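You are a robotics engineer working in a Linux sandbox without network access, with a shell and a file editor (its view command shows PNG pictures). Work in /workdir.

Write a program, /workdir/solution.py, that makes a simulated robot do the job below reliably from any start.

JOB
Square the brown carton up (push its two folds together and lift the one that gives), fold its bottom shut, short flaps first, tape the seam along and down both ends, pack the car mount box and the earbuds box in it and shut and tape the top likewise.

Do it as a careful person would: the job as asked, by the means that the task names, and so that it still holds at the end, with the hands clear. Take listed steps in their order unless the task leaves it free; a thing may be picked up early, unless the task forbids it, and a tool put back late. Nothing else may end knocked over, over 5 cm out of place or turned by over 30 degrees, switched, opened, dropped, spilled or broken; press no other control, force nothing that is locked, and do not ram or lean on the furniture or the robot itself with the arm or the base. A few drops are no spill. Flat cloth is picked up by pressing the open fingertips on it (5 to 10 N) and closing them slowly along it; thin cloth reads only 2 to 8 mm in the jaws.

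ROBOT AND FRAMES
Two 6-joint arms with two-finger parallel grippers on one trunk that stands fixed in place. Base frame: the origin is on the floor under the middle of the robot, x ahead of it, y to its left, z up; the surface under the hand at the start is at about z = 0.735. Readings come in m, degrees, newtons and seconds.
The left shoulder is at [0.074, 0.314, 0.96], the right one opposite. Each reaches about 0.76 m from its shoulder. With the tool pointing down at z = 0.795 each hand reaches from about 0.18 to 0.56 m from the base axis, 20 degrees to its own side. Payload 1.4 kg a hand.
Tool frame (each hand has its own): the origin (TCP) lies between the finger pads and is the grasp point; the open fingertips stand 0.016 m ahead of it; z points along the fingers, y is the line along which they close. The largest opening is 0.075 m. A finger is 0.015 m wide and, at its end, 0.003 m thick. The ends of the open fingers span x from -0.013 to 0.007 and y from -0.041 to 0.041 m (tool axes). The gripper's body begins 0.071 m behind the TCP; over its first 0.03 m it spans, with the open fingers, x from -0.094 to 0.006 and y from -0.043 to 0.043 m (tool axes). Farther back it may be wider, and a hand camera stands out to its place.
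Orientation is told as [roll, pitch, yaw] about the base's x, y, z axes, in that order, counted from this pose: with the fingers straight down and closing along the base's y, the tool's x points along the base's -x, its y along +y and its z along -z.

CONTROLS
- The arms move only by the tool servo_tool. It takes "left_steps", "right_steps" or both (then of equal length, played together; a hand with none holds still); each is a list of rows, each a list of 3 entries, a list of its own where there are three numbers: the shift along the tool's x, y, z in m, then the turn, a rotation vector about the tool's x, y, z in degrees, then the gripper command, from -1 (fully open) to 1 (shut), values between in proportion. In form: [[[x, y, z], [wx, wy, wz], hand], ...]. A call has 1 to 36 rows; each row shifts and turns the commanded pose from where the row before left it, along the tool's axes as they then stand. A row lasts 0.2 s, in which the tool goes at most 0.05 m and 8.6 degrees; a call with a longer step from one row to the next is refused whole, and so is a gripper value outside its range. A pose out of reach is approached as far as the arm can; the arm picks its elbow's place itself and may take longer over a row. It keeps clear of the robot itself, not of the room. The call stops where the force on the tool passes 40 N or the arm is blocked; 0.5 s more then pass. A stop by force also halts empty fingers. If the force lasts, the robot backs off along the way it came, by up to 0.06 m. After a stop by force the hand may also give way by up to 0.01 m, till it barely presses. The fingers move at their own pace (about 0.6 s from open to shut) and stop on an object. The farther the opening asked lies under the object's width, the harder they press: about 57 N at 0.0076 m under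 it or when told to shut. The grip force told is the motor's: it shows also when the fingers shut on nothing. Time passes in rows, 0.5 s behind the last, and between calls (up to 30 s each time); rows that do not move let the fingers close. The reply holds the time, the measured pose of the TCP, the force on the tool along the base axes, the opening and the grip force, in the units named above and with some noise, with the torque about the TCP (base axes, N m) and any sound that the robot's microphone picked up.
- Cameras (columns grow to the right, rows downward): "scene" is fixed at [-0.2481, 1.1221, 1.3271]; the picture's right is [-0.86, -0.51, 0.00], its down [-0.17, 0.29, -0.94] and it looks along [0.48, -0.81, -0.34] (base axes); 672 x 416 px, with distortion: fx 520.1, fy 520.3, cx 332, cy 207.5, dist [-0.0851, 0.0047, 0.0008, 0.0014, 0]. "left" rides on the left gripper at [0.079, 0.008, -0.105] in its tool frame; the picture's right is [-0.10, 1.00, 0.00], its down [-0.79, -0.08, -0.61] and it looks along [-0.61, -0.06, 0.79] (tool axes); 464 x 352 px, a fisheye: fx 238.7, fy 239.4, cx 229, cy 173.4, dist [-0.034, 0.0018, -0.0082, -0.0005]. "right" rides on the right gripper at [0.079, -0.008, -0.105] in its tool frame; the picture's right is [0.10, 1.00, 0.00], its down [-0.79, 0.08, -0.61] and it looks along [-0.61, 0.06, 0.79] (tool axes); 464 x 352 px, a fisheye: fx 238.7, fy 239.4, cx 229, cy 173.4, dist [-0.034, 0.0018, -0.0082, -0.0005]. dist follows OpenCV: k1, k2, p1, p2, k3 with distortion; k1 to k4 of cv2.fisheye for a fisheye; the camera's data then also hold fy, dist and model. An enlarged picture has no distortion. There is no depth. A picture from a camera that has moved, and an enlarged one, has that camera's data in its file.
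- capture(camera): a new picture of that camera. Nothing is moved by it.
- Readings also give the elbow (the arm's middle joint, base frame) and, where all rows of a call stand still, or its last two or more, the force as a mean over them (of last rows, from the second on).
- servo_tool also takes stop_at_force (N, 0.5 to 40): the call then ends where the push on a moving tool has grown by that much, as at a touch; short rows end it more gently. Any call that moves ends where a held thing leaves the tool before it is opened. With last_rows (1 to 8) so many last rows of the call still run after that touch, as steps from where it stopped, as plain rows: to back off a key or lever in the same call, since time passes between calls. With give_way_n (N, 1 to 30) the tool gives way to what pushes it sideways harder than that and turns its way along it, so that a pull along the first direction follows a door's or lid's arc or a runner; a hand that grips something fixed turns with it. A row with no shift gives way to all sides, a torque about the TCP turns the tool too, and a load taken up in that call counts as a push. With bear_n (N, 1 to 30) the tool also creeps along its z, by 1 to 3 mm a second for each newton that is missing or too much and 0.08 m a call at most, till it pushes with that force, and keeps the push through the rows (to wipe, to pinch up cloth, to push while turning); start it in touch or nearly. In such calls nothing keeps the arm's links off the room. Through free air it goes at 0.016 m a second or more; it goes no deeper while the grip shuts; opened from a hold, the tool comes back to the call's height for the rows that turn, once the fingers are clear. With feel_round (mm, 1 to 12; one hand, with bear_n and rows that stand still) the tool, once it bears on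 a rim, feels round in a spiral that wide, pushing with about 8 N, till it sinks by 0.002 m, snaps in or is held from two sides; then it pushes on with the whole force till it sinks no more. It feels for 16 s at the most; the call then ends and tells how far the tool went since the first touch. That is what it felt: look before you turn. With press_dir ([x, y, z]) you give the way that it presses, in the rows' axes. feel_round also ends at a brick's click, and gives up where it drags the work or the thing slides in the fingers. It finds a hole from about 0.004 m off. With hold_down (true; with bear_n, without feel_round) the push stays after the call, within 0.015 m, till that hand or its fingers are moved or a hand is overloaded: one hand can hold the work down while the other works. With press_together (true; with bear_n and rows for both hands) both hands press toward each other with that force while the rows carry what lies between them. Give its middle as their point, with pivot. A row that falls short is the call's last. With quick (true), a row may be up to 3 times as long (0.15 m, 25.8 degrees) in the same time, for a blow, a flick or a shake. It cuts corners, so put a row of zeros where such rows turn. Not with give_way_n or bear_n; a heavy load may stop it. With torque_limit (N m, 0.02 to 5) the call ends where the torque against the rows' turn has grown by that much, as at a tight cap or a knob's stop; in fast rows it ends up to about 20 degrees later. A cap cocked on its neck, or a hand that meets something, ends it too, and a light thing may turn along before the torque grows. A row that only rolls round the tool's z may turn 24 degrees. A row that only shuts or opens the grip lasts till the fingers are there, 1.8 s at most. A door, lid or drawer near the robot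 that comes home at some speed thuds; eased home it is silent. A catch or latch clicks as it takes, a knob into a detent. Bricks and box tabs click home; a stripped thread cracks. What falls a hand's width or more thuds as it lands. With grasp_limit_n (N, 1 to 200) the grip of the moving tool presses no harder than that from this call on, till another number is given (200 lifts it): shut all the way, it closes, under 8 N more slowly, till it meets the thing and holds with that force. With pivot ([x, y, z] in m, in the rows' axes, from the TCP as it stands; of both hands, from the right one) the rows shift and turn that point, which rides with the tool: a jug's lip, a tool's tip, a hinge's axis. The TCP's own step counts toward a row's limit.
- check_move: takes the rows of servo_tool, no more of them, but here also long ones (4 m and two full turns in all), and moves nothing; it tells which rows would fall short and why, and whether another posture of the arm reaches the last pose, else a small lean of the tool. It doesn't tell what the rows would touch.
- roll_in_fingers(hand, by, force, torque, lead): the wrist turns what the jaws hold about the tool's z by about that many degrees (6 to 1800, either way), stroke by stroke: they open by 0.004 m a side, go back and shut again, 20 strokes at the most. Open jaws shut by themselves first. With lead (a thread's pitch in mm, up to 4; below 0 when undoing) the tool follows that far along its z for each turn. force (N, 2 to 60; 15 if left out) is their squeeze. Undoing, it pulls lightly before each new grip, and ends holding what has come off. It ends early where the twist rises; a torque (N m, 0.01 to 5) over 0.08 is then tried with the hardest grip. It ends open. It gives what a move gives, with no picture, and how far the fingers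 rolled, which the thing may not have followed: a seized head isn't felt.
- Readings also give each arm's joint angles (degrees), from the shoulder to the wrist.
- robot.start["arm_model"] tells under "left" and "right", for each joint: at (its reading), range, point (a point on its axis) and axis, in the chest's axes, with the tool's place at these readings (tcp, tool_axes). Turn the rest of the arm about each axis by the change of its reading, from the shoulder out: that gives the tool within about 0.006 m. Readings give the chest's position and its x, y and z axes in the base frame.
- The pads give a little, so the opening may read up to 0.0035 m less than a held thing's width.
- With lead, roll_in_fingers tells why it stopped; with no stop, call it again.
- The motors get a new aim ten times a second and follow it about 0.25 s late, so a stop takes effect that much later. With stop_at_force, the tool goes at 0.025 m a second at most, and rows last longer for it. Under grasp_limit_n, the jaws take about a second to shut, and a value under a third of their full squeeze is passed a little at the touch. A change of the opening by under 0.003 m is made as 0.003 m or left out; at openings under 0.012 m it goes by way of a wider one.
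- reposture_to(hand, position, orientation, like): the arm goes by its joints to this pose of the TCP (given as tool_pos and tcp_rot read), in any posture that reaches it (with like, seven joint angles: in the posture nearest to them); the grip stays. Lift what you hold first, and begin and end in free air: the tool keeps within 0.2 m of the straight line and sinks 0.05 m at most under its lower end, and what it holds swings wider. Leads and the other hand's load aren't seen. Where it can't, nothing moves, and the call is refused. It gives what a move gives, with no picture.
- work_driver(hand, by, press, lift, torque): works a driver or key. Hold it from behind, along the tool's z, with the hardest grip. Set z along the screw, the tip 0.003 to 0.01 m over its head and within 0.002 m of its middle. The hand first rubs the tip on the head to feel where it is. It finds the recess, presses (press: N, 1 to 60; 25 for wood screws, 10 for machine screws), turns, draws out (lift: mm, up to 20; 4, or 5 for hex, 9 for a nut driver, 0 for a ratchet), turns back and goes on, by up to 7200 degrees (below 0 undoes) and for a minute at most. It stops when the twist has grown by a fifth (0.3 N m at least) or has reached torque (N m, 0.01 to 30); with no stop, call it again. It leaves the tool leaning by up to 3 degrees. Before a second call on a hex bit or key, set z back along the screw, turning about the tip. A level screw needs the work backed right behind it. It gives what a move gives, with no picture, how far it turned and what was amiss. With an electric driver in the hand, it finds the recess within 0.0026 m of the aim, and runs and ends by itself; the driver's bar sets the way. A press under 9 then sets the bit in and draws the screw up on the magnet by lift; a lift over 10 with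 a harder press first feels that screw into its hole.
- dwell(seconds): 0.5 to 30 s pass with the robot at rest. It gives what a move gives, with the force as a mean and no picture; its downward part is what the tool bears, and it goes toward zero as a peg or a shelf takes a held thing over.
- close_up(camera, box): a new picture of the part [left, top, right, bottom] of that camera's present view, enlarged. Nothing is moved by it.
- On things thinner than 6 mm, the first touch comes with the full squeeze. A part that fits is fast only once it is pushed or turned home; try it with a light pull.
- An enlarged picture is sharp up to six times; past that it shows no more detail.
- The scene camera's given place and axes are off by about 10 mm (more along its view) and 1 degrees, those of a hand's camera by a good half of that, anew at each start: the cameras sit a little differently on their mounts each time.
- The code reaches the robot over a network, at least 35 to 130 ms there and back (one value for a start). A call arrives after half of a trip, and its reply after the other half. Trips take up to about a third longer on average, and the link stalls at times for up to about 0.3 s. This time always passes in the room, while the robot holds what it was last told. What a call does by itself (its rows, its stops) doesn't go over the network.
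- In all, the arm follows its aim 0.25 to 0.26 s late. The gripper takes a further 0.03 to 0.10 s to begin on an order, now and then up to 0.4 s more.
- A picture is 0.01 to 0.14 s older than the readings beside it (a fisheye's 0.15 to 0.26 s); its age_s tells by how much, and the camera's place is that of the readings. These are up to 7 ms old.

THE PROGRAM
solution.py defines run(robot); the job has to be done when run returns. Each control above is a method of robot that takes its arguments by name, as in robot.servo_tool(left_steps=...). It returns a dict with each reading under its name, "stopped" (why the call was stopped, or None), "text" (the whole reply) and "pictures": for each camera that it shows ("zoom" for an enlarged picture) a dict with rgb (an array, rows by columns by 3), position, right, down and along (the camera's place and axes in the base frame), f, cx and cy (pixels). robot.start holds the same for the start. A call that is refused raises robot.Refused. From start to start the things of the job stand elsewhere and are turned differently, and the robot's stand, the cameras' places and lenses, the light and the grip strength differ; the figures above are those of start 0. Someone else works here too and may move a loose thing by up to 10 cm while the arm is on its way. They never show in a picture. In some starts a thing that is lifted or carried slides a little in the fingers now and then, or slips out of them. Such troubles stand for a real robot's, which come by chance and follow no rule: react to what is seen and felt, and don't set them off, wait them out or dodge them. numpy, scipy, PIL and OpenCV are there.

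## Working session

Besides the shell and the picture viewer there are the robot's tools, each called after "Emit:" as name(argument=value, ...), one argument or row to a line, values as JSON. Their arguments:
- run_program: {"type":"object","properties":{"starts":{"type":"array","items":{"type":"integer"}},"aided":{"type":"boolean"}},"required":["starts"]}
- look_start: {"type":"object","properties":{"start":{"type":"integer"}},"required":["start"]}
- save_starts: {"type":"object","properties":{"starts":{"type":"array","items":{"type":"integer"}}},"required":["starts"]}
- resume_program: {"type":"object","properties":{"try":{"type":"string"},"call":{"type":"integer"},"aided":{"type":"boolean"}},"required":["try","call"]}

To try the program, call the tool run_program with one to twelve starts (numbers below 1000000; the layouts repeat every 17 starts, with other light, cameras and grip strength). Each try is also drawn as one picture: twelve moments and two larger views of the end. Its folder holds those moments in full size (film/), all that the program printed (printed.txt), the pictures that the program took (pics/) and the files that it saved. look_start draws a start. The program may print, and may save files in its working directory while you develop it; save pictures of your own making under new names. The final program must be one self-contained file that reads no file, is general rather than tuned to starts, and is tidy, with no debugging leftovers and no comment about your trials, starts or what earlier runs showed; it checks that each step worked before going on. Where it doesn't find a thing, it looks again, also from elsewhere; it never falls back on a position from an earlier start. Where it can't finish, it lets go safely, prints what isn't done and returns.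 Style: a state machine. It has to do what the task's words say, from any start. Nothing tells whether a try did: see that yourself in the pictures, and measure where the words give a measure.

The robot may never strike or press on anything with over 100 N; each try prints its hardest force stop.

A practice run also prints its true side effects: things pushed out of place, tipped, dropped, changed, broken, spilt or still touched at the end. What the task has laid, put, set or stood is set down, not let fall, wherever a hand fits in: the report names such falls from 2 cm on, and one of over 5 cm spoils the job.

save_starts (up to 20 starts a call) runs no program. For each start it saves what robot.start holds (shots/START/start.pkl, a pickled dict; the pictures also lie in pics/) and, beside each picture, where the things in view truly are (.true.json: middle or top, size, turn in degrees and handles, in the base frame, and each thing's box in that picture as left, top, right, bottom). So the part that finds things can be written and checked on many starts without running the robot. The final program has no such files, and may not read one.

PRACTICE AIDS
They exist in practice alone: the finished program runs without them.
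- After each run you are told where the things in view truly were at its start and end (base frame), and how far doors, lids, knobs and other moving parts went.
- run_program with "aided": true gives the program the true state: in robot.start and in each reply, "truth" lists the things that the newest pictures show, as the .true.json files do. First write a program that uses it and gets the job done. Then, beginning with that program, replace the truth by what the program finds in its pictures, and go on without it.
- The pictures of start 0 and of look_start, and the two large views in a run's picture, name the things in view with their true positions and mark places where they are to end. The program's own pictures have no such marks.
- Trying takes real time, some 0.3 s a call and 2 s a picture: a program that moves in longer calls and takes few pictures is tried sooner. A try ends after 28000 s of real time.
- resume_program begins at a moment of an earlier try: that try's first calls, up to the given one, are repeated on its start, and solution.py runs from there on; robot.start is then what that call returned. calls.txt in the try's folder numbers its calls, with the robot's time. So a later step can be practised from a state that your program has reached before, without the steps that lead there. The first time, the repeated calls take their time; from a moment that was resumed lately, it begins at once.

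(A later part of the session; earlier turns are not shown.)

```bash
cd /workdir; sed -n 490,880p p/40_job.py; cat p/35_carton.py
```

```text
    # ------------------------------------------------------------ states: shutting an opening

    def fold_short_flaps(self):
        """Presses them far down into the carton, so that they spring back to level."""
        carton = self.aligned()

        def hinge(arm):
            return carton.left * arm.side * .112 - UP * .004, carton.left * arm.side

        def finger(arm, fold, moment=0, off=.006):
            p, normal = carton.on_flap(*hinge(arm), fold, .055, off)
            inward = np.interp(fold, (0, 60, 110, 145), (35, 30, 20, 16))
            return Goal(p, carton.leaning(arm, inward, np.interp(fold, (0, 110), (15, 10))), SHUT, -normal * moment / .055)

        def folds():
            return [carton.fold_at(*hinge(arm), arm.pose()[0]) for arm in self.arms]

        self.body.fly({arm: raised(finger(arm, 0, off=.035), .06) for arm in self.arms})
        self.body.move({arm: finger(arm, 0, off=.035) for arm in self.arms})
        self.body.move({arm: [finger(arm, 0)] + [finger(arm, fold, .35) for fold in (20, 45, 70, 90)]
                        for arm in self.arms}, .06)
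        if min(folds()) > 60:
            self.body.move({arm: [finger(arm, fold, .35) for fold in (110, 128, 143)] for arm in self.arms}, .06)
            self.body.wait(10)
        deepest = min(folds())
        self.body.move({arm: [finger(arm, fold, off=off) for fold, off in ((135, .006), (110, .01), (85, .02), (60, .04))
                              if fold < deepest] + [raised(finger(arm, 0, off=.02), .06)] for arm in self.arms}, .12)
        if deepest < 135:
            self.find_carton(*[carton._replace(near=(0, fold, 0, fold)) for fold in (0, 30, 60)])
            raise Trouble('the short flaps do not go down')
        self.find_carton(carton._replace(near=SHORT_IN, shear=92))
        return 'fold_long_flaps'

    def fold_long_flaps(self):
        """The right hand draws the far flap down while the left one braces the carton, and then
        holds the carton by that flap while the left one pushes the near flap down."""
        carton, left, right = self.aligned(), self.left, self.right

        def hinge(arm):
            return -carton.away * arm.side * .0765, -carton.away * arm.side

        def finger(arm, fold, force=0, off=.005):
            p, normal = carton.on_flap(*hinge(arm), fold, np.interp(fold, (0, 36, 72, 90), (.059, .061, .052, .056)), off)
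            forward = np.interp(fold, (0, 90), (22, 4) if arm is right else (-10, 0))
            return Goal(p + carton.left * arm.side * .022, carton.leaning(arm, 45, forward), SHUT, -normal * force)

        def brace(push, off=.004):
            p = carton.on_flap(*hinge(left), 0, -.008, off)[0]
            return Goal(p - carton.left * .03, carton.leaning(left, 38, 32), SHUT, -level(push))

        def anchor(push):
            return Goal(pinned, carton.leaning(right, 36), SHUT, -UP * 8.5 - level(push) * .75)

        def fold(arm, other, hold):
            def stage(*flap):
                return {arm: finger(arm, *flap), other: hold(finger(arm, *flap).push)}

            self.body.move(stage(first[arm], 1), .06)
            self.body.insist([stage(angle, force * min(1, (angle - first[arm]) / 18)) for angle, force in (
                (18, 6), (36, 6), (54, 6.5), (72, 7.5), (90, 10)) if angle > first[arm]], .05)
            miss = arm.pose()[0] - finger(arm, 90).p
            return -.02 < miss[2] < .008 and norm(miss) < .035

        first = {right: carton.near[0], left: carton.near[2]}
        self.body.fly({left: raised(brace(ZERO, .045), .1), right: raised(finger(right, first[right], off=.035), .04)})
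        self.body.reach({left: brace(ZERO, .025), right: finger(right, first[right], off=.03)})
        away = [brace(ZERO, .03), raised(brace(ZERO, .045), .1)]
        if fold(right, left, brace):
            pinned = right.pose()[0]
            self.body.move({left: [brace(ZERO, .03), finger(left, 0, off=.035), finger(left, first[left], off=.03)],
                            right: anchor(ZERO)})
            if fold(left, right, anchor):
                self.body.wait(8)
            away = [finger(left, 70, off=.01), raised(finger(left, 50, off=.035), .05)]
        self.body.move({left: away, right: [finger(right, 70, off=.01), raised(finger(right, 50, off=.035), .05)]}, .1)
        if min(self.find_long_flaps()) < 30:
            raise Trouble('the long flaps do not go down')
        return 'tape' if self.gun_home is not None else 'turn_gun'

    def find_long_flaps(self):
        folds = itertools.product((53, 32, 5), (97,), (53, 32, 5), (97,))
        return self.find_carton(*[self.carton._replace(near=near) for near in folds]).near[::2]

    def turn_gun(self):
        """The gun can only be taken the wrong way round where it lies, so it is first laid down turned."""
        self.rest(self.right)
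        self.pick_gun(-1, (10, 20, 30, 40))
        if self.gun_home is None:
            self.gun_home = self.places[GUN]
        self.shift(self.right, GUN_REST)
        self.rest(self.right)
        return 'tape'

    def holding(self, lift, force, opening):
        """The left hand's open fingers on the two long flaps."""
        carton = self.carton
        return Goal(carton.top + carton.left * .05 + UP * (.004 + lift), carton.leaning(self.left, 38), gap(opening),
                    -UP * force)

    def tape(self):
        """Runs a strip up the right end and along the seam, while the left hand holds the flaps down."""
        carton, (left, right) = self.aligned(), self.arms
        self.body.fly({left: backed(self.holding(.06, 0, .07), .04)})
        self.body.move({left: [self.holding(.05, 0, .07), self.holding(.03, 0, .07), self.holding(.015, 6, .06),
                               self.holding(0, 15, .045)]}, .07)
        if left.pose()[0][2] > carton.top[2] + .016:
            raise Trouble('the long flaps do not lie down')
        self.find_carton(carton._replace(near=FOLDED), arms=[right])
        self.rest(right)
        self.pick_gun(1, [25])
        self.body.move({right: raised(self.resting(right, self.places[GUN]), .1)})
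        self.run_strip()
        self.lay_gun_down()
        self.find_carton(self.carton, self.carton._replace(near=SPRUNG))
        if not self.strip_shows():
            raise Trouble('the tape has not stuck')
        return self.after_taping()

    def after_taping(self):
        self.ends_taped += 1
        if self.ends_taped % 2:
            return 'spin'
        return 'return_gun' if self.packed else 'turn_over'

    def gun_upright(self, p, lean, push=ZERO):
        """The goal with the roller at p; the lean is the handle's, toward the left."""
        u = self.carton.left
        return self.carried(self.right, p, frame(cross(UP, u), x=-UP * cos(lean) - u * sin(lean)), push, ROLLER)

    def gun_aloft(self):
        return self.gun_upright(vec(.44, -.27, .93), -45)

    def run_strip(self):
        left, right = self.arms
        carton, r = self.carton, ROLLER_RADIUS
        corner = carton.top + UP * CARD / 2 - carton.left * HALF_LENGTH
        axes, fix = np.stack([carton.left, UP, carton.away], 1), vec(0, 0, 0)

        def roll(along, up, lean, press=(0, 0), speed=.06, slack=.03):
            """One move of the roller, counted from the corner. What it is off by, where it does not
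            press, is taken out in the next. Gives where it has got to."""
            aim, free = vec(along, up, 0), vec(*press, 0) == 0
            goal = self.gun_upright(corner + axes @ (aim + fix * free), lean, axes[:, :2] @ press)
            self.body.move({right: goal}, speed)
            reached = (right.pose(goal.at)[0] - corner) @ axes
            fix[:] = np.clip(fix + .6 * (aim - reached), -.025, .025) * free
            if norm(aim - reached) > slack:
                raise Trouble('the roller has left its way')
            return reached

        self.body.fly({right: self.gun_aloft()})
        self.check_hold(right)
        roll(-.05, -.045, -42, speed=.15)
        roll(-.025, -.048, -42)
        self.body.sounds = ''
        for up in (-.048, -.031, -.015, -.002):
            roll(-r, up, -42, (4.5, 0), slack=.05)
        if not any(roll(-.008, r + .004, -38, (1, 0))[1] > r - .002 for _ in range(4)):
            raise Trouble('the roller does not get over the edge')
        if not any(roll(.008, r + .002, -27)[0] > .004 for _ in range(4)):
            raise Trouble('the roller does not get over the edge')
        roll(.016, r, -20, (0, -3))
        for along in (.04, .068, .095):
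            roll(along, r, -15, (0, -6))
        self.body.move({left: [self.holding(0, 0, .045), self.holding(.06, 0, .045)]}, .1)
        self.body.fly({left: left.posture((-20, 5, 100, 70, 90, 0))})
        for along in (.13, .17, .2, .22):
            roll(along, r, -15, (0, -6.5))
        unrolled = 'rip' in self.body.sounds
        roll(.222, r, -20, (0, -1))
        for along, up, lean in ((.25, r, -30), (.275, .016, -38), (.3, .028, -46), (.325, .028, -48), (.345, .01, -52)):
            if unrolled and 'snap' not in self.body.sounds:
                roll(along, up, lean, (0, -1), slack=.08)
        self.body.move({right: [self.gun_upright(corner + axes @ (along, .08, 0), -35) for along in (.27, 0)]}, .2)
        self.body.move({right: self.gun_aloft()}, .2)

    def lay_gun_down(self):
        self.body.fly({self.right: raised(self.resting(self.right, GUN_REST), .1)})
        self.put(self.right, GUN_REST)
        self.rest(self.right)

    def spin(self):
        """Turns the carton end for end."""
        self.bring_round(MIDDLE + (0, 0, 180))
        self.carton = self.carton._replace(yaw=self.carton.yaw - 180)
        return 'tape'

    def aligned(self, place=MIDDLE):
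        """The standing carton, brought back to this place if it has strayed."""
        if (abs(place - self.carton[:3]) > (.038, .068, 14)).any():
            self.bring_round(place)
        return self.carton

    def bring_round(self, place):
        """Turns the carton bit by bit, and shifts it as it turns, till it has this x, y and yaw."""
        for _ in range(9):
            x, y, to_go = place - self.carton[:3]
            if abs(x) < .028 and abs(y) < .05 and abs(to_go) < 7:
                return
            self.twist(np.clip(to_go, -62, 62) if abs(to_go) >= 7 else -40, vec(x, y, 0))
        raise Trouble('the carton does not turn round')

    def twist(self, angle, shift):
        """Two fingertips on opposite walls turn the standing carton, and shift it as far as that allows."""
        carton, sense = self.carton, np.sign(angle)
        pegs = []
        for k in range(4):
            out = turn(UP * 90 * k) @ carton.away
            depth, lever = (HALF_LENGTH, .04) if k % 2 else (HALF_WIDTH, .07)
            spot = out * depth + cross(UP, out) * sense * lever
            pegs.append(((atan2(spot[1], spot[0] * sense) - 25) % 360, lever, out, spot, UP * FLAP * (carton.near[k] < 20)))
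        ahead, lever, out, spot, rim = min(pegs, key=lambda peg: peg[0])     # so that the arms stay side by side
        angle = sense * min(abs(angle), 137 - ahead)
        middles, most = [carton.top], abs(angle) * lever * .0012
        for share in np.linspace(0, 1, 9)[1:]:
            way = turn(UP * angle * share) @ out
            middles.append(middles[-1] + way * np.clip(way @ (carton.top + shift - middles[-1]), -most, most))

        def peg(arm, k, off=0):
            turned = turn(UP * angle * k / 8) * arm.side
            return arm.against(middles[k] + rim + turned @ (spot + out * off), turned @ out, 0 if off else 1)

        self.body.fly({arm: raised(peg(arm, 0, .018), .055) for arm in self.arms})
        self.body.reach({arm: peg(arm, 0, .018) for arm in self.arms})
        self.body.move({arm: [peg(arm, k) for k in range(9)] for arm in self.arms}, .06)
        self.body.move({arm: [peg(arm, 8, .018), raised(peg(arm, 8, .018), .055)] for arm in self.arms})
        self.find_carton(Carton(*middles[-1][:2], carton.yaw + angle, *carton[3:]))

    # ------------------------------------------------------------ states: turning over and packing

    def turn_over(self):
        """Two fingertips on the end walls make an axle, on which the carton swings onto its side.
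        They only hold there with the hands nearly level."""
        carton = self.aligned()
        lying = Carton(self.bench[0] + .025, .02, -90, 90, False, FOLDED, UNFOLDED)
        axle = carton.centre - carton.away * .046 + UP * .002

        def clamp(arm, slant, p, stance, force=7, off=.004):
            inward = -stance.left * arm.side
            axes = frame(inward * cos(slant) + stance.away * sin(slant) - UP * .2, x=stance.away - UP * .5)
            return Goal(p - inward * (HALF_LENGTH + off), axes, SHUT, inward * force)

        def rolled(tilt, lift=0):
            return vec(lying.x - .127, lying.y, BOARD_TOP + lift) + turn(Y * tilt) @ vec(-.125, 0, .129), lying

        def go(*stages, speed=.04):
            self.body.move({arm: [clamp(arm, slants[arm], *stage) for stage in stages] for arm in self.arms}, speed)

        slants = {arm: max(range(14, 34, 3), key=lambda slant: arm.ease(
            clamp(arm, slant, axle, carton, 0, .025), clamp(arm, slant, *rolled(60)))) for arm in self.arms}
        self.body.fly({arm: clamp(arm, slants[arm], axle + UP * .1, carton, 0, .03) for arm in self.arms})
        self.body.reach({arm: clamp(arm, slants[arm], axle, carton, 0, .025) for arm in self.arms})
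        go((axle, carton, 0), (axle, carton), (axle + vec(.02, 0, .035), carton), (axle + vec(.025, 0, .06), carton))
        go(rolled(60, .01), rolled(70), rolled(80, -.002), rolled(90, -.005), (*rolled(90, -.005), 0))
        go((*rolled(90), 0, .025), (*rolled(90, .12), 0, .035), speed=.15)
        if self.find_carton(lying, carton).standing:
            raise Trouble('the carton did not tip over')
        return 'tip_up'

    def pack(self):
        """Sets the next box down across the middle of the carton, clear of the short flaps' swing."""
        arm, name = self.left, list(BOXES)[len(self.packed)]
        carton, (back, pitch, offset) = self.aligned(MIDDLE + (-.015, .035, 0)), PACKING[name]
        self.rest(*self.arms)
        self.pick(arm, name, lambda place: self.box_holds(name, place, back, pitch))
        floor, (p, R) = self.load_top(), arm.pose()

        def inside(foot, tilt):
            return self.carried(arm, level(carton.centre + carton.away * offset) + UP * foot,
                                turn(-carton.left * tilt) @ frame(UP, x=carton.away * -np.sign(self.held[arm].axes[0, 0])))

        self.body.move({arm: Goal(p + UP * .1, R)})
        self.body.fly({arm: inside(.97, 16 + pitch)._replace(p=vec(.36, .25, .97))})
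        self.check_hold(arm)
        if norm(self.find_carton(arms=[self.right]).top - carton.top) > .02:
            raise Trouble('the carton has been moved')
        self.rest(self.right)
        self.body.reach({arm: inside(.97, 16 + pitch)})
        self.check_hold(arm)
        self.body.reach({arm: inside(.89, 7 + pitch)}, .1)
        self.body.reach({arm: inside(floor + .035, 1)}, .1)
        self.let_go(arm, inside(floor, 0))
        self.body.move({arm: [Goal(level(carton.centre - carton.away * .034) + UP * height, rpy(0, -tilt, carton.yaw + 90), gap(.07))
                              for height, tilt in ((.86, 0), (.96, 14))]})
        self.find_carton()
        if not self.holds(name):
            raise Trouble(f'the {name} is not in the carton')
        return self.after_packing(name)

    def after_packing(self, name):
        self.packed.append(name)
        self.rest(self.left)
        return 'pack' if len(self.packed) < len(BOXES) else 'fold_short_flaps'

    def return_gun(self):
        self.rest(*self.arms)
        self.pick_gun(-1, [max((10, 20, 30, 40), key=lambda lean: min(
            self.right.ease(*self.gun_holds(place, -1, [lean])) for place in (self.gun_home, GUN_REST)))])
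        self.shift(self.right, self.gun_home)
        self.rest(self.right)
        return None

    # ------------------------------------------------------------ the machine

    def lift_clear(self, arm):
        """Eases the hand's push, and draws it back and up."""
        if self.held[arm] and abs(arm.opening - WIDTHS[self.held[arm].name]) > .012:
            self.places[self.held[arm].name] = self.held[arm] = None
            self.weigh(arm)
        here = Goal(*arm.pose(), SHUT if self.held[arm] else min(arm.grip, gap(.012)))
        self.body.move({arm: here}, .05)
        back = backed(here, 0 if self.held[arm] else .045)
        self.body.move({arm: [back, arm.above(back, np.clip(.98 - back.p[2], .02, .22))]}, .1)

    def free_hands(self):
        """Puts down what the hands hold, and brings them to rest."""
        for arm in self.arms:
            if self.held[arm]:
                name = self.held[arm].name
                place = GUN_REST if name == GUN else self.places[name]
                self.body.fly({arm: arm.above(self.resting(arm, place), .2 if name in BOXES else .1)})
                self.put(arm, place)
        self.body.fly({arm: arm.posture(REST, OPEN) for arm in self.arms})
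        for arm in self.arms:
            self.body.anchor(arm)

    def make_safe(self):
        """Whether the hands could be emptied."""
        for _ in range(3):
            for arm in self.arms:
                self.attempt(self.lift_clear, arm)
            if not self.attempt(self.free_hands):
                break
        return not any(self.held.values())

    def take_stock(self, state):
        """Looks how things stand after a step has failed, and names the state that suits that."""
        known = self.carton
        if state in ('survey', 'make_room', 'turn_gun', 'return_gun'):
            return state
        if state in ('place_flat', 'square', 'ease_creases', 'tip_up', 'true_up') and not self.ends_taped:
            carton = self.find_carton(known, *[known._replace(standing=standing, shear=shear) for standing, shear in (
                (False, 2), (False, 30), (False, 60), (False, 90), (True, 94), (True, 110))])
            return ('true_up' if carton.standing else 'place_flat' if carton.shear < 12 else
                    'square' if carton.shear < 45 else 'ease_creases' if carton.shear < 85 else 'tip_up')
        if state in ('turn_over', 'tip_up'):
            carton = self.find_carton(known, *[Carton(*known[:4], *stance) for stance in (
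                (True, FOLDED, UNFOLDED), (False, FOLDED, UNFOLDED), (True, UNFOLDED, FOLDED))])
            return 'tip_up' if not carton.standing else 'turn_over' if carton.near == FOLDED else 'pack'
        if state == 'fold_long_flaps':
            return state if max(self.find_long_flaps()) > 20 else 'fold_short_flaps'
        if state == 'tape':
            self.find_carton(known._replace(near=FOLDED), known._replace(near=SPRUNG))
            return self.after_taping() if self.strip_shows() else state
        self.find_carton()
        if state == 'pack':
            name = list(BOXES)[len(self.packed)]
            return self.after_packing(name) if self.places[name] is None and self.holds(name) else 'make_room'
        return state

    def attempt(self, step, *arguments):
        """What a step gives, or the trouble that it ran into."""
        try:
            return step(*arguments)
        except (Trouble, self.body.robot.Refused) as trouble:
            return Trouble(str(trouble))

    def run(self, state='survey'):
        failures = Counter()
        while state:
            outcome = self.attempt(getattr(self, state))
            while isinstance(outcome, Trouble):
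                print(f'{state}: {outcome}')
                failures[state, self.ends_taped] += 1
                if not self.make_safe() or failures[state, self.ends_taped] > 3:
                    return self.give_up(state)
                outcome = self.attempt(self.take_stock, state)
            state = outcome

    def give_up(self, state):
        if self.gun_home is not None and state != 'return_gun':
            if isinstance(self.attempt(self.return_gun), Trouble):
                self.make_safe()
        print(f'Not done: stuck at "{state}", with {self.ends_taped} of 4 seam ends taped and '
              f'{len(self.packed)} of {len(BOXES)} boxes packed.')


def run(robot):
    Job(robot).run()


# ---------------------------------------------------------------- what is known of the carton

UNFOLDED, SHORT_IN, SPRUNG, FOLDED = (0, 0, 0, 0), (0, 97, 0, 97), (53, 97, 53, 97), (90, 97, 90, 97)
HALF_LENGTH, HALF_WIDTH = LENGTH / 2 + CARD, WIDTH / 2 + CARD


class Carton(namedtuple('Carton', 'x y yaw shear standing near far')):
    """Its yaw is that of the long walls, toward the right. The near opening faces up when the
    carton stands, and away from the robot when it lies; near and far hold their flaps' folds."""

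    @property
    def centre(self):
        if self.standing:
            return vec(self.x, self.y, BOARD_TOP + HEIGHT / 2 + (FLAP if self.far == UNFOLDED else CARD))
        return vec(self.x, self.y, BOARD_TOP + CARD + WIDTH / 2 * sin(self.shear))

    @property
    def top(self):
        """The middle of the standing carton's upper opening."""
        return self.centre + UP * HEIGHT / 2

    @property
    def left(self):
        return -heading(self.yaw)

    @property
    def away(self):
        return cross(self.left, UP)

    def blocks(self):
        axes = turn(UP * self.yaw) @ turn(X * 90 * self.standing)
        return carton_blocks(self.centre, axes, self.shear, self.near, self.far)

    def leaning(self, arm, inward, forward=0):
        """Axes for a hand that leans in over its end of the carton, its camera outside."""
        out = self.left * arm.side
        return turn(-self.left * forward) @ frame(-out * sin(inward) - UP * cos(inward), x=out)

    def on_flap(self, hinge, out, fold, radius, off):
        """A point `off` outside a flap at the upper opening, and the flap's outward normal."""
        normal = out * cos(fold) + UP * sin(fold)
        return self.top + hinge + radius * (UP * cos(fold) - out * sin(fold)) + off * normal, normal

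    def fold_at(self, hinge, out, point):
        """The fold of a flap that passes through this point."""
        way = point - self.top - hinge
        return wrap(atan2(-way @ out, way[2]) - 60) + 60
```

```bash
cd /workdir; cat p/00_base.py; sed -n 1,130p p/20_see.py; cat p/dev.py; cat src/r.py; cat src/sub.py
```

```text
"""Squares a flat carton up, tapes its bottom, packs two boxes in it and tapes its top."""
import itertools
from collections import Counter, namedtuple

import cv2
import numpy as np
from scipy import ndimage, optimize
from scipy.spatial.transform import Rotation


# ---------------------------------------------------------------- geometry (m, degrees)

def vec(*values):
    return np.array(values, float)


X, Y, UP, ZERO = vec(1, 0, 0), vec(0, 1, 0), vec(0, 0, 1), vec(0, 0, 0)
TOOL_DOWN = np.diag([-1.0, 1.0, -1.0])


def sin(angle):
    return np.sin(np.radians(angle))


def cos(angle):
    return np.cos(np.radians(angle))


def atan2(y, x):
    return np.degrees(np.arctan2(y, x))


def wrap(angle, period=360):
    return (angle + period / 2) % period - period / 2


def norm(v):
    return float(np.linalg.norm(v))


def unit(v):
    return np.asarray(v, float) / norm(v)


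def cross(a, b):
    return vec(a[1] * b[2] - a[2] * b[1], a[2] * b[0] - a[0] * b[2], a[0] * b[1] - a[1] * b[0])


def level(v):
    return v * vec(1, 1, 0)


def heading(angle):
    return vec(cos(angle), sin(angle), 0)


def turn(rotvec):
    return cv2.Rodrigues(np.radians(np.asarray(rotvec, float)))[0]


def rotvec(R):
    return np.degrees(Rotation.from_matrix(R).as_rotvec())


def rpy(roll, pitch, yaw):
    return turn(UP * yaw) @ turn(Y * pitch) @ turn(X * roll) @ TOOL_DOWN


def angles(R):
    return Rotation.from_matrix(R @ TOOL_DOWN).as_euler('xyz', degrees=True)


def frame(z, x=None, y=None):
    """Axes with the given z, and x or y as near as can be to the one given."""
    z = unit(z)
    x = unit(x - z * (x @ z)) if y is None else unit(cross(y, z))
    return np.stack([x, cross(z, x), z], 1)
# ---------------------------------------------------------------- models of things

BOARD_TOP = .741
LENGTH, WIDTH, HEIGHT, FLAP, CARD = .22, .15, .101, .076, .0036

# A box's print is given from one long side to the middle, in cells of 4 mm, from dark (0) to light (9).
Box = namedtuple('Box', 'size weight colour print')
BOXES = {'car mount box': Box(vec(.105, .055, .048), 1.5, (.394, .364),
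                              ('1110000000000111242123979', '1221000000000000243123747', '1441000165000000153113758',
                               '2431024587443010043113879', '1341048888886161032112646', '1441048888887671262112868')),
         'earbuds box': Box(vec(.075, .054, .032), .6, (.475, .16),
                            ('777777777777677999', '777777777777567888', '756763477777567888',
                             '756730067777557899', '756740012367667878', '756776666677557888'))}

# A thing is a list of blocks; `axes` holds a block's axes as columns, `half` its half sizes.
Block = namedtuple('Block', 'centre axes half colour')

# Shares of red and of blue in each colour, in light in which the board is grey.
COLOURS = {'card': (.418, .243), 'red': (.592, .188), 'tape': (.505, .161),
           'board': (1 / 3, 1 / 3), 'table': (1 / 3, 1 / 3)}


def board_blocks(x, y, yaw):
    return [Block(vec(x, y, BOARD_TOP - .003), turn(UP * yaw), vec(.23, .49, .003), 'board')]


def carton_blocks(centre, axes, shear=90.0, near=(0, 0, 0, 0), far=(0, 0, 0, 0)):
    """Walls and flaps. The axes run along the long walls, from the far opening to the near one,
    and across; near and far are the flaps' folds at the two openings, a long flap first."""
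    along, mouth, across = axes.T
    side = WIDTH * (along * cos(shear) + across * sin(shear))
    corners = [centre + along * LENGTH * a + side * b for a, b in ((-.5, -.5), (.5, -.5), (.5, .5), (-.5, .5))]
    openings = (mouth, near), (-mouth, far)
    blocks = [Block(centre + end * HEIGHT / 2, axes, vec(LENGTH / 2 + CARD, CARD / 2, WIDTH / 2 + CARD), 'card')
              for end, folds in openings if folds[0] == 90]     # shut flaps look like one lid
    for k in range(4):
        a, b = corners[k], corners[(k + 1) % 4]
        run, half = unit(b - a), norm(b - a) / 2
        out = cross(mouth, run)
        middle = (a + b + out * CARD) / 2
        high, low = (HEIGHT / 2 - .004 * (k % 2 and folds[0] < 90) for _, folds in openings)
        blocks.append(Block(middle + mouth * (high - low) / 2, np.stack([run, mouth, out], 1),
                            vec(half, (high + low) / 2, CARD / 2), 'card'))
        for (end, folds), hinge in zip(openings, (high, low)):
            way = end * cos(folds[k]) - out * sin(folds[k])
            if folds[0] < 90:
                blocks.append(Block(middle + end * hinge + way * FLAP / 2, np.stack([run, way, cross(run, way)], 1),
                                    vec(half - .003, FLAP / 2, CARD / 2), 'card'))
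    return blocks


def flat_blocks(x, y, yaw):
    return carton_blocks(vec(x, y, BOARD_TOP + .0062), turn(UP * yaw), 2.0)


def box_blocks(box, foot, axes):
    return [Block(foot + axes[:, 2] * box.size[2] / 2, axes, box.size / 2, box.colour)]


def disc_blocks(centre, axes, radius, half, colour):
    size = vec(radius * .99, radius * .265, half)
    return [Block(centre, axes @ turn(UP * angle), size, colour) for angle in range(0, 180, 30)]


def gun_blocks(handle, axes):
    """The axes run from the handle to the nose, toward the roll, and up when the gun lies."""
    roll = handle + axes @ vec(.1205, .024, 0)
    return ([Block(handle, axes, half, 'red') for half in vec((.063, .0115, .011), (.063, .008, .0145))]
            + disc_blocks(roll, axes, .0525, .024, 'tape') + disc_blocks(roll + axes[:, 2] * .024, axes, .037, .001, 'red'))


def stacked(blocks):
    return [np.array(part) for part in list(zip(*blocks))[:3]]


def first_hit(blocks, eye, rays):
    """For each ray the block that it meets first (-1: none), that block's face and the distance."""
    centres, axes, halves = stacked(blocks)
    start = np.einsum('bi,bij->bj', eye - centres, axes)
    ways = np.einsum('ni,bij->nbj', rays, axes) + 1e-12
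    one, two = (-halves - start) / ways, (halves - start) / ways
    entries = np.minimum(one, two)
    entry = entries.max(2)
    entry[(entry > np.maximum(one, two).min(2)) | (entry < 0)] = np.inf
    rows, block = np.arange(len(rays)), entry.argmin(1)
    face, depth = entries[rows, block].argmax(1), entry[rows, block]
    return np.where(np.isfinite(depth), block, -1), axes[block, :, face], depth


def edge_points(blocks, spacing):
    """Points on the blocks' edges: the block, the place in its half sizes and the edge's axis."""
    owners, places, runs = [], [], []
    for index, block in enumerate(blocks):
        for axis in range(3):
            count = int(2 * block.half[axis] / (spacing * (2 if block.colour == 'board' else 1)))
            for signs in itertools.product((-1, 1), repeat=2) if count > 1 else ():
                place = np.tile(np.insert(vec(*signs), axis, 0), (count, 1))
                place[:, axis] = (np.arange(count) + .5) / count * 2 - 1
                places.append(place)
                owners += [index] * count
                runs += [axis] * count
    return np.array(owners), np.concatenate(places), np.array(runs)


def placed(blocks, owners, places):
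    centres, axes, halves = stacked(blocks)
    return centres[owners] + np.einsum('nij,nj->ni', axes[owners], places * halves[owners])


# ---------------------------------------------------------------- pictures

class View:
    """A fisheye picture and its camera: `eye`, `axes` (right, down, along) and the lens's `zoom`."""

    def __init__(self, picture):
        self.lens = picture
        self.eye, self.zoom = np.array(picture['position']), 1.0
        self.axes = frame(picture['along'], x=np.array(picture['right']))
        self.rgb = cv2.GaussianBlur(picture['rgb'].astype(np.float32), (0, 0), .7) + 4
        self.uncover()
        self.balance(np.ones(3))

    def uncover(self):
        rows, columns = np.indices(self.rgb.shape[:2])
        self.hidden = np.uint8(np.hypot(columns - self.lens['cx'], rows - self.lens['cy']) > self.lens['f'])

    def balance(self, grey):
        rgb = self.rgb / (grey / grey.mean()).astype(np.float32)
        total = rgb.sum(2)
        self.features = np.dstack([rgb[..., 0] / total, rgb[..., 2] / total, np.log(total)])


# ---------------------------------------------------------------- DEV ONLY
import pickle, base64, time as _time
np.set_printoptions(precision=3, suppress=True, linewidth=220)
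TRUTH = {}
def to_rpy(R): return Rotation.from_matrix(R @ TOOL_DOWN).as_euler('xyz', degrees=True)
_note = Body.note
def _dev_note(self, reply):
    _note(self, reply); self.last = reply
    if 'truth' in reply:
        self.fresh = {t['name'].replace('brown carton ', ''): t for t in reply['truth'] or []}; TRUTH.update(self.fresh)
    if reply.get('heard'): print('HEARD', self.time, reply['heard'])
    if reply.get('stopped'): print('STOPPED', self.time, reply['stopped'])
    odd = [l for l in reply['text'].split('\n') if l and not l.startswith(('left_', 'right_', 'time_s', 'chest', 'heard', 'left joints allow', 'right joints allow', 'truth', 'stops so far', 'stopped'))]
    if odd and 'pictures' not in reply or odd and not reply['pictures']: print('TEXT', self.time, odd)
    return reply
Body.note = _dev_note
_joints = Arm.joints
_warned = set()
def _dev_joints(self, goal):
    q, m = self.ik(goal.p - goal.R @ goal.at, goal.R)
    key = (self.name, *np.round(goal.p / .04))
    if m < 2 and key not in _warned: _warned.add(key); print('!! reach', self.name, goal.p, to_rpy(goal.R).round(), q.round(), round(m, 1))
    return _joints(self, goal)
Arm.joints = _dev_joints
def _plain(v):
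    if isinstance(v, Arm): return ('@arm', v.name)
    if isinstance(v, (Carton, Held)): return ('@' + type(v).__name__, [_plain(x) for x in v])
    if isinstance(v, dict): return ('@dict', [(_plain(k), _plain(x)) for k, x in v.items()])
    if type(v) in (list, tuple): return type(v)(_plain(x) for x in v)
    return v
def _rich(v, job):
    if type(v) is tuple and len(v) == 2 and isinstance(v[0], str) and v[0][:1] == '@':
        if v[0] == '@arm': return getattr(job, v[1])
        if v[0] == '@dict': return {_rich(k, job): _rich(x, job) for k, x in v[1]}
        if v[0] == '@Held' and len(v[1]) < 5: return None
        return globals()[v[0][1:]](*[_rich(x, job) for x in v[1]])
    if type(v) in (list, tuple): return type(v)(_rich(x, job) for x in v)
    return v
def _parts(job): return dict(job=job, eyes=job.eyes, left=job.left, right=job.right)
def dump_job(job):
    skip = ('body', 'eyes', 'left', 'right', 'arms', 'views')
    return {n: _plain({k: v for k, v in o.__dict__.items() if k not in skip and not callable(v)}) for n, o in _parts(job).items()}
def load_job(job, D):
    for n, o in _parts(job).items(): o.__dict__.update(_rich(D[n], job))
def cap(b, c='scene'): return b.note(b.robot.capture(camera=c))['pictures'][c]
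def pin_project(cam, P):
    P = np.atleast_2d(P) - cam['position']
    x, y, z = P @ cam['right'], P @ cam['down'], P @ cam['along']
    d = cam.get('dist'); fy = cam.get('fy', cam['f'])
    if d is None: a, b = x/z, y/z
    elif cam['model'] == 'fisheye':
        r = np.hypot(x, y) + 1e-12; t = np.arctan2(r, z); t2 = t*t
        k = t*(1+t2*(d[0]+t2*(d[1]+t2*(d[2]+t2*d[3]))))/r; a, b = x*k, y*k
    else:
        x, y = x/z, y/z; r2 = x*x+y*y; k = 1+r2*(d[0]+r2*(d[1]+r2*d[4]))
        a = x*k+2*d[2]*x*y+d[3]*(r2+2*x*x); b = y*k+d[2]*(r2+2*y*y)+2*d[3]*x*y
    return np.stack([cam['cx']+cam['f']*a, cam['cy']+fy*b], -1)
def zoom_at(b, cam, P, half=60):
    c = cap(b, cam); u, v = pin_project(c, P)[0]; H, W = c['rgb'].shape[:2]
    u = np.clip(u, half, W-half); v = np.clip(v, half, H-half)
    return b.note(b.robot.close_up(camera=cam, box=[int(x) for x in (u-half, v-half, u+half, v+half)]))
def true_carton(b):
    """centre, axes (x left->right, y toward top, z front->back), wall angle, flaps"""
    if type(b.robot).__name__ == 'Mock':
        p, R = b.robot.body('carton'); a = b.robot.d.joint('right wall').qpos[0]
        return p + R @ vec(0.075*np.cos(a), 0, 0.075*np.sin(a)), R, np.degrees(a), {}
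    if 'brown carton' not in b.fresh or sum('wall' in k or 'flap' in k for k in b.fresh) < 3: cap(b)
    T = b.fresh
    if 'brown carton' not in T: return None
    a = next((T[k]['now'] if k != 'back wall' else 180-T[k]['now'] for k in ('right wall','left wall','back wall') if k in T), 90)
    d = 0.0765*vec(cos(a), 0, sin(a))
    mid = {'front': -d, 'back': d, 'left': vec(-.112,0,0), 'right': vec(.112,0,0)}
    M, P = [mid['front']], [T['brown carton']['centre']]
    for w, c in mid.items():
        if w+' wall' in T: M.append(c); P.append(T[w+' wall']['centre'])
        for e, sg in (('top', 1), ('bottom', -1)):
            if f'{w} {e} flap' in T: M.append(c + vec(0, sg*(.051 if w in ('front','back') else .047), 0)); P.append(T[f'{w} {e} flap']['pivot'])
    M, P = np.array(M), np.array(P)
    R = Rotation.align_vectors(P-P.mean(0), M-M.mean(0))[0].as_matrix()
    ab = lambda n: ''.join(w[0] for w in n.split()[:2]) if not n.startswith('back') else 'k'+n.split()[1][0]
    return P.mean(0) - R @ M.mean(0), R, a, {ab(n): round(t['now']) for n, t in sorted(T.items()) if 'flap' in n and abs(t['now']) > .9}
def st(b, tag=''):
    c, R, a, f = true_carton(b)
    print(tag, 't=%.0f' % b.time, 'c', c, 'x', R[:,0].round(2), 'top', R[:,1].round(2), 'wall %.0f' % a, f)
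    return c, R, a
def show(b, tag, *arms):
    for a in arms or b.arms:
        p, R = a.pose(); p1, R1 = a.fk(a.q)
        print(tag, 't=%.1f' % b.time, a.name[0], 'tip', p, 'rpy', to_rpy(R).round(), 'err', ((p - p1 - R1 @ TIP)*1000).round(), 'F', a.force, 'o', a.opening, 'q', a.read_joints.round())


# ---- dev runner
import builtins as _b
def print(*a, **k):
    with open('log.txt', 'a') as f: _b.print(*a, **k, file=f)
CALLS = [0]
_note2 = Body.note
def _count(self, reply):
    CALLS[0] += 1
    return _note2(self, reply)
Body.note = _count
AIDED = [False]
SHOTS = []
_take = Eyes.take
def _dev_take(self, arm):
    v = _take(self, arm)
    SHOTS.append(dict(call=CALLS[0], lens={k: x for k, x in v.lens.items() if k != 'rgb'}, png=cv2.imencode('.png', v.lens['rgb'])[1], arm=arm.name,
                      joints={a.name: q for a, q in v.joints.items()}, openings={a.name: o for a, o in v.openings.items()}, truth=self.body.last.get('truth')))
    v.call = CALLS[0]
    return v
Eyes.take = _dev_take
def fmt(c): return '(%.3f %.3f yaw %.0f sh %.0f %s %s)' % (*c[:4], 'UP' if c.standing else 'ly', c.near)
def truth_line(b):
    if not AIDED[0]: return ''
    try: c, R, a, f = true_carton(b)
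    except Exception: return 'no truth'
    return 'TRUE %s yaw %.0f top %s wall %.0f %s' % (c, atan2(R[1, 0], R[0, 0]), R[:, 1].round(2), a, f)
_match = Job.match
def _dev_match(self, stances, spans):
    t = _time.process_time(); q, c = _match(self, stances, spans)
    print('  see #%d q=%.2f' % (self.views[-1].call, q), fmt(c), '%.1fs' % (_time.process_time() - t), truth_line(self.body))
    return q, c
Job.match = _dev_match
_spot = Job.spot
def _dev_spot(self, name, views, guess, spans):
    p = _spot(self, name, views, guess, spans); T = TRUTH.get(name) or next((t for k, t in TRUTH.items() if 'gun' in k and name == GUN), None)
    print('  spot #%d' % views[-1].call, name, p, T and (T.get('handles') and T['handles'][0] or T['centre'], T.get('yaw')))
    return p
Job.spot = _dev_spot
_fp = find_print
def find_print(view, box, places, foot):
    r = _fp(view, box, places, foot)
    if foot > .7435: print('  print #%d' % view.call, 'in carton', r[0], '%.2f' % r[1])
    return r
_check_hold = Job.check_hold
def _dev_check_hold(self, arm):
    try: _check_hold(self, arm)
    finally:
        s = SHOTS[-1]; v = View({**s['lens'], 'rgb': cv2.imdecode(s['png'], 1)}); v.balance(self.eyes.grey[arm]); h = self.held[arm]
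        s['held'] = (h.name, h.at, h.axes, np.packbits(h.mask))
        print('  hold #%d' % s['call'], h.name, 'px', h.mask.sum(), 'same %.2f' % (v.pattern(h.mask) @ h.pattern))
Job.check_hold = _dev_check_hold
def run(robot):
    s0 = robot.start; AIDED[0] = 'truth' in s0
    found = [s for s in STATES if abs(s['time'] - s0['time_s']) < 1.5 and np.allclose(s['left'], s0['left_tool_pos'], atol=.004)] if s0['time_s'] > 0 else []
    if found:
        S = found[-1]; job = Job.__new__(Job); job.body = Body(robot); job.eyes = Eyes.__new__(Eyes); job.eyes.body = job.body
        job.left, job.right = job.arms = job.body.arms; load_job(job, S['job']); job.body.note(s0); state = S['state']; CALLS[0] = S['call']; TRUTH.update(S.get('truth', {}))
        for k, v in globals().get('DEFAULTS', {}).items(): job.__dict__.setdefault(k, v)
    else:
        assert s0['time_s'] == 0
        job, state = Job(robot), 'survey'; job.body.note(s0); CALLS[0] = 0
    b, saved, counts = job.body, [], {}
    def entered(name):
        saved.append(dict(time=b.time, left=b.last['left_tool_pos'] if 'left_tool_pos' in b.last else b.left.read_pose[0], call=CALLS[0], state=name, job=dump_job(job), truth=dict(TRUTH)))
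        pickle.dump(saved, open('states.pkl', 'wb')); pickle.dump(SHOTS, open('shots.pkl', 'wb'))
        print('== %s t=%.0f call %d' % (name, b.time, CALLS[0]))
    class Enough(BaseException): pass
    def wrapped(name):
        f = getattr(job, name)
        def g():
            entered(name); counts[name] = counts.get(name, 0) + 1
            if (name, counts[name]) == STOP or isinstance(STOP, str) and name in STOP.split('+'): raise Enough
            try: return f()
            except Trouble as t:
                print('TROUBLE t=%.0f call %d' % (b.time, CALLS[0]), t)
                if HALT: raise Enough
                raise
        return g
    if 'experiment' in globals(): 
        try: experiment(job)
        finally: entered(state)
        return
    for name in STATE_NAMES: setattr(job, name, wrapped(name))
    try: job.run(state); entered('end')
    except Enough: pass
    finally: pickle.dump(SHOTS, open('shots.pkl', 'wb'))
STATE_NAMES = [n for n in 'survey make_room place_flat square ease_creases tip_up true_up fold_short_flaps fold_long_flaps turn_gun tape spin turn_over pack return_gun'.split() + globals().get('MORE_STATES', []) if hasattr(Job, n)]
import sys as _sys
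_play = Body.play
def _dev_play(self, plans, **o):
    f = _sys._getframe(1)
    while f.f_code.co_name in ('move', 'fly', 'grip', 'reach', 'insist', 'play', '_dev_move'): f = f.f_back
    try: return _play(self, plans, **o)
    finally:
        with open('trace.txt', 'a') as out:
            for a, plan in plans.items():
                at = getattr(a, 'dev_at', TIP); p, R = a.pose(at); p1, R1 = a.fk(plan[-1][0])
                _b.print('#%d t=%.0f %s:%d %s n=%d' % (CALLS[0], self.time, f.f_code.co_name, f.f_lineno, a.name[0], len(plan)), 'p', p, 'rpy', to_rpy(R).round(), 'err', ((p - p1 - R1 @ at) * 1000).round(),
                         'rot', rotvec(R @ R1.T).round(), 'F', a.force.round(), 'o %.3f' % a.opening, 'L%d/%d' % (norm(a.command[0] - a.read_pose[0]) * 1000, norm(rotvec(a.command[1] @ a.read_pose[1].T))), file=out)
Body.play = _dev_play
_move = Body.move
def _dev_move(self, routes, *a, **k):
    for arm, r in routes.items(): arm.dev_at = (r if isinstance(r, Goal) else r[-1]).at
    return _move(self, routes, *a, **k)
Body.move = _dev_move
_load_job = load_job
def load_job(job, D):
    _load_job(job, D)
    for a in job.arms: job.weigh(a)
    if job.board is not None: job.right.wall = job.board[1] - .6
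def sub(f,a,b,n=1):
    f='/workdir/p/'+{'b':'00_base.py','a':'10_arm.py','s':'20_see.py','e':'30_eyes.py','c':'35_carton.py','j':'40_job.py'}.get(f,f)
    s=open(f).read(); assert s.count(a)==n or n==0 and a in s,(f,s.count(a),a); open(f,'w').write(s.replace(a,b))
def method(name,text,f='/workdir/p/40_job.py',before=None):
    """replace (or insert before another) a method"""
    import re
    s=open(f).read(); text=text.strip('\n')+'\n\n' if text.strip() else ''
    m=re.search(r'(    @\w+\n)?    def %s\(.*?\n\n(?=    def |    # ---|    @|\n|\Z)'%(before or name),s+'\n',re.S)
    assert m,name
    open(f,'w').write(s[:m.start()]+text+s[(m.start() if before else m.end()):])
```

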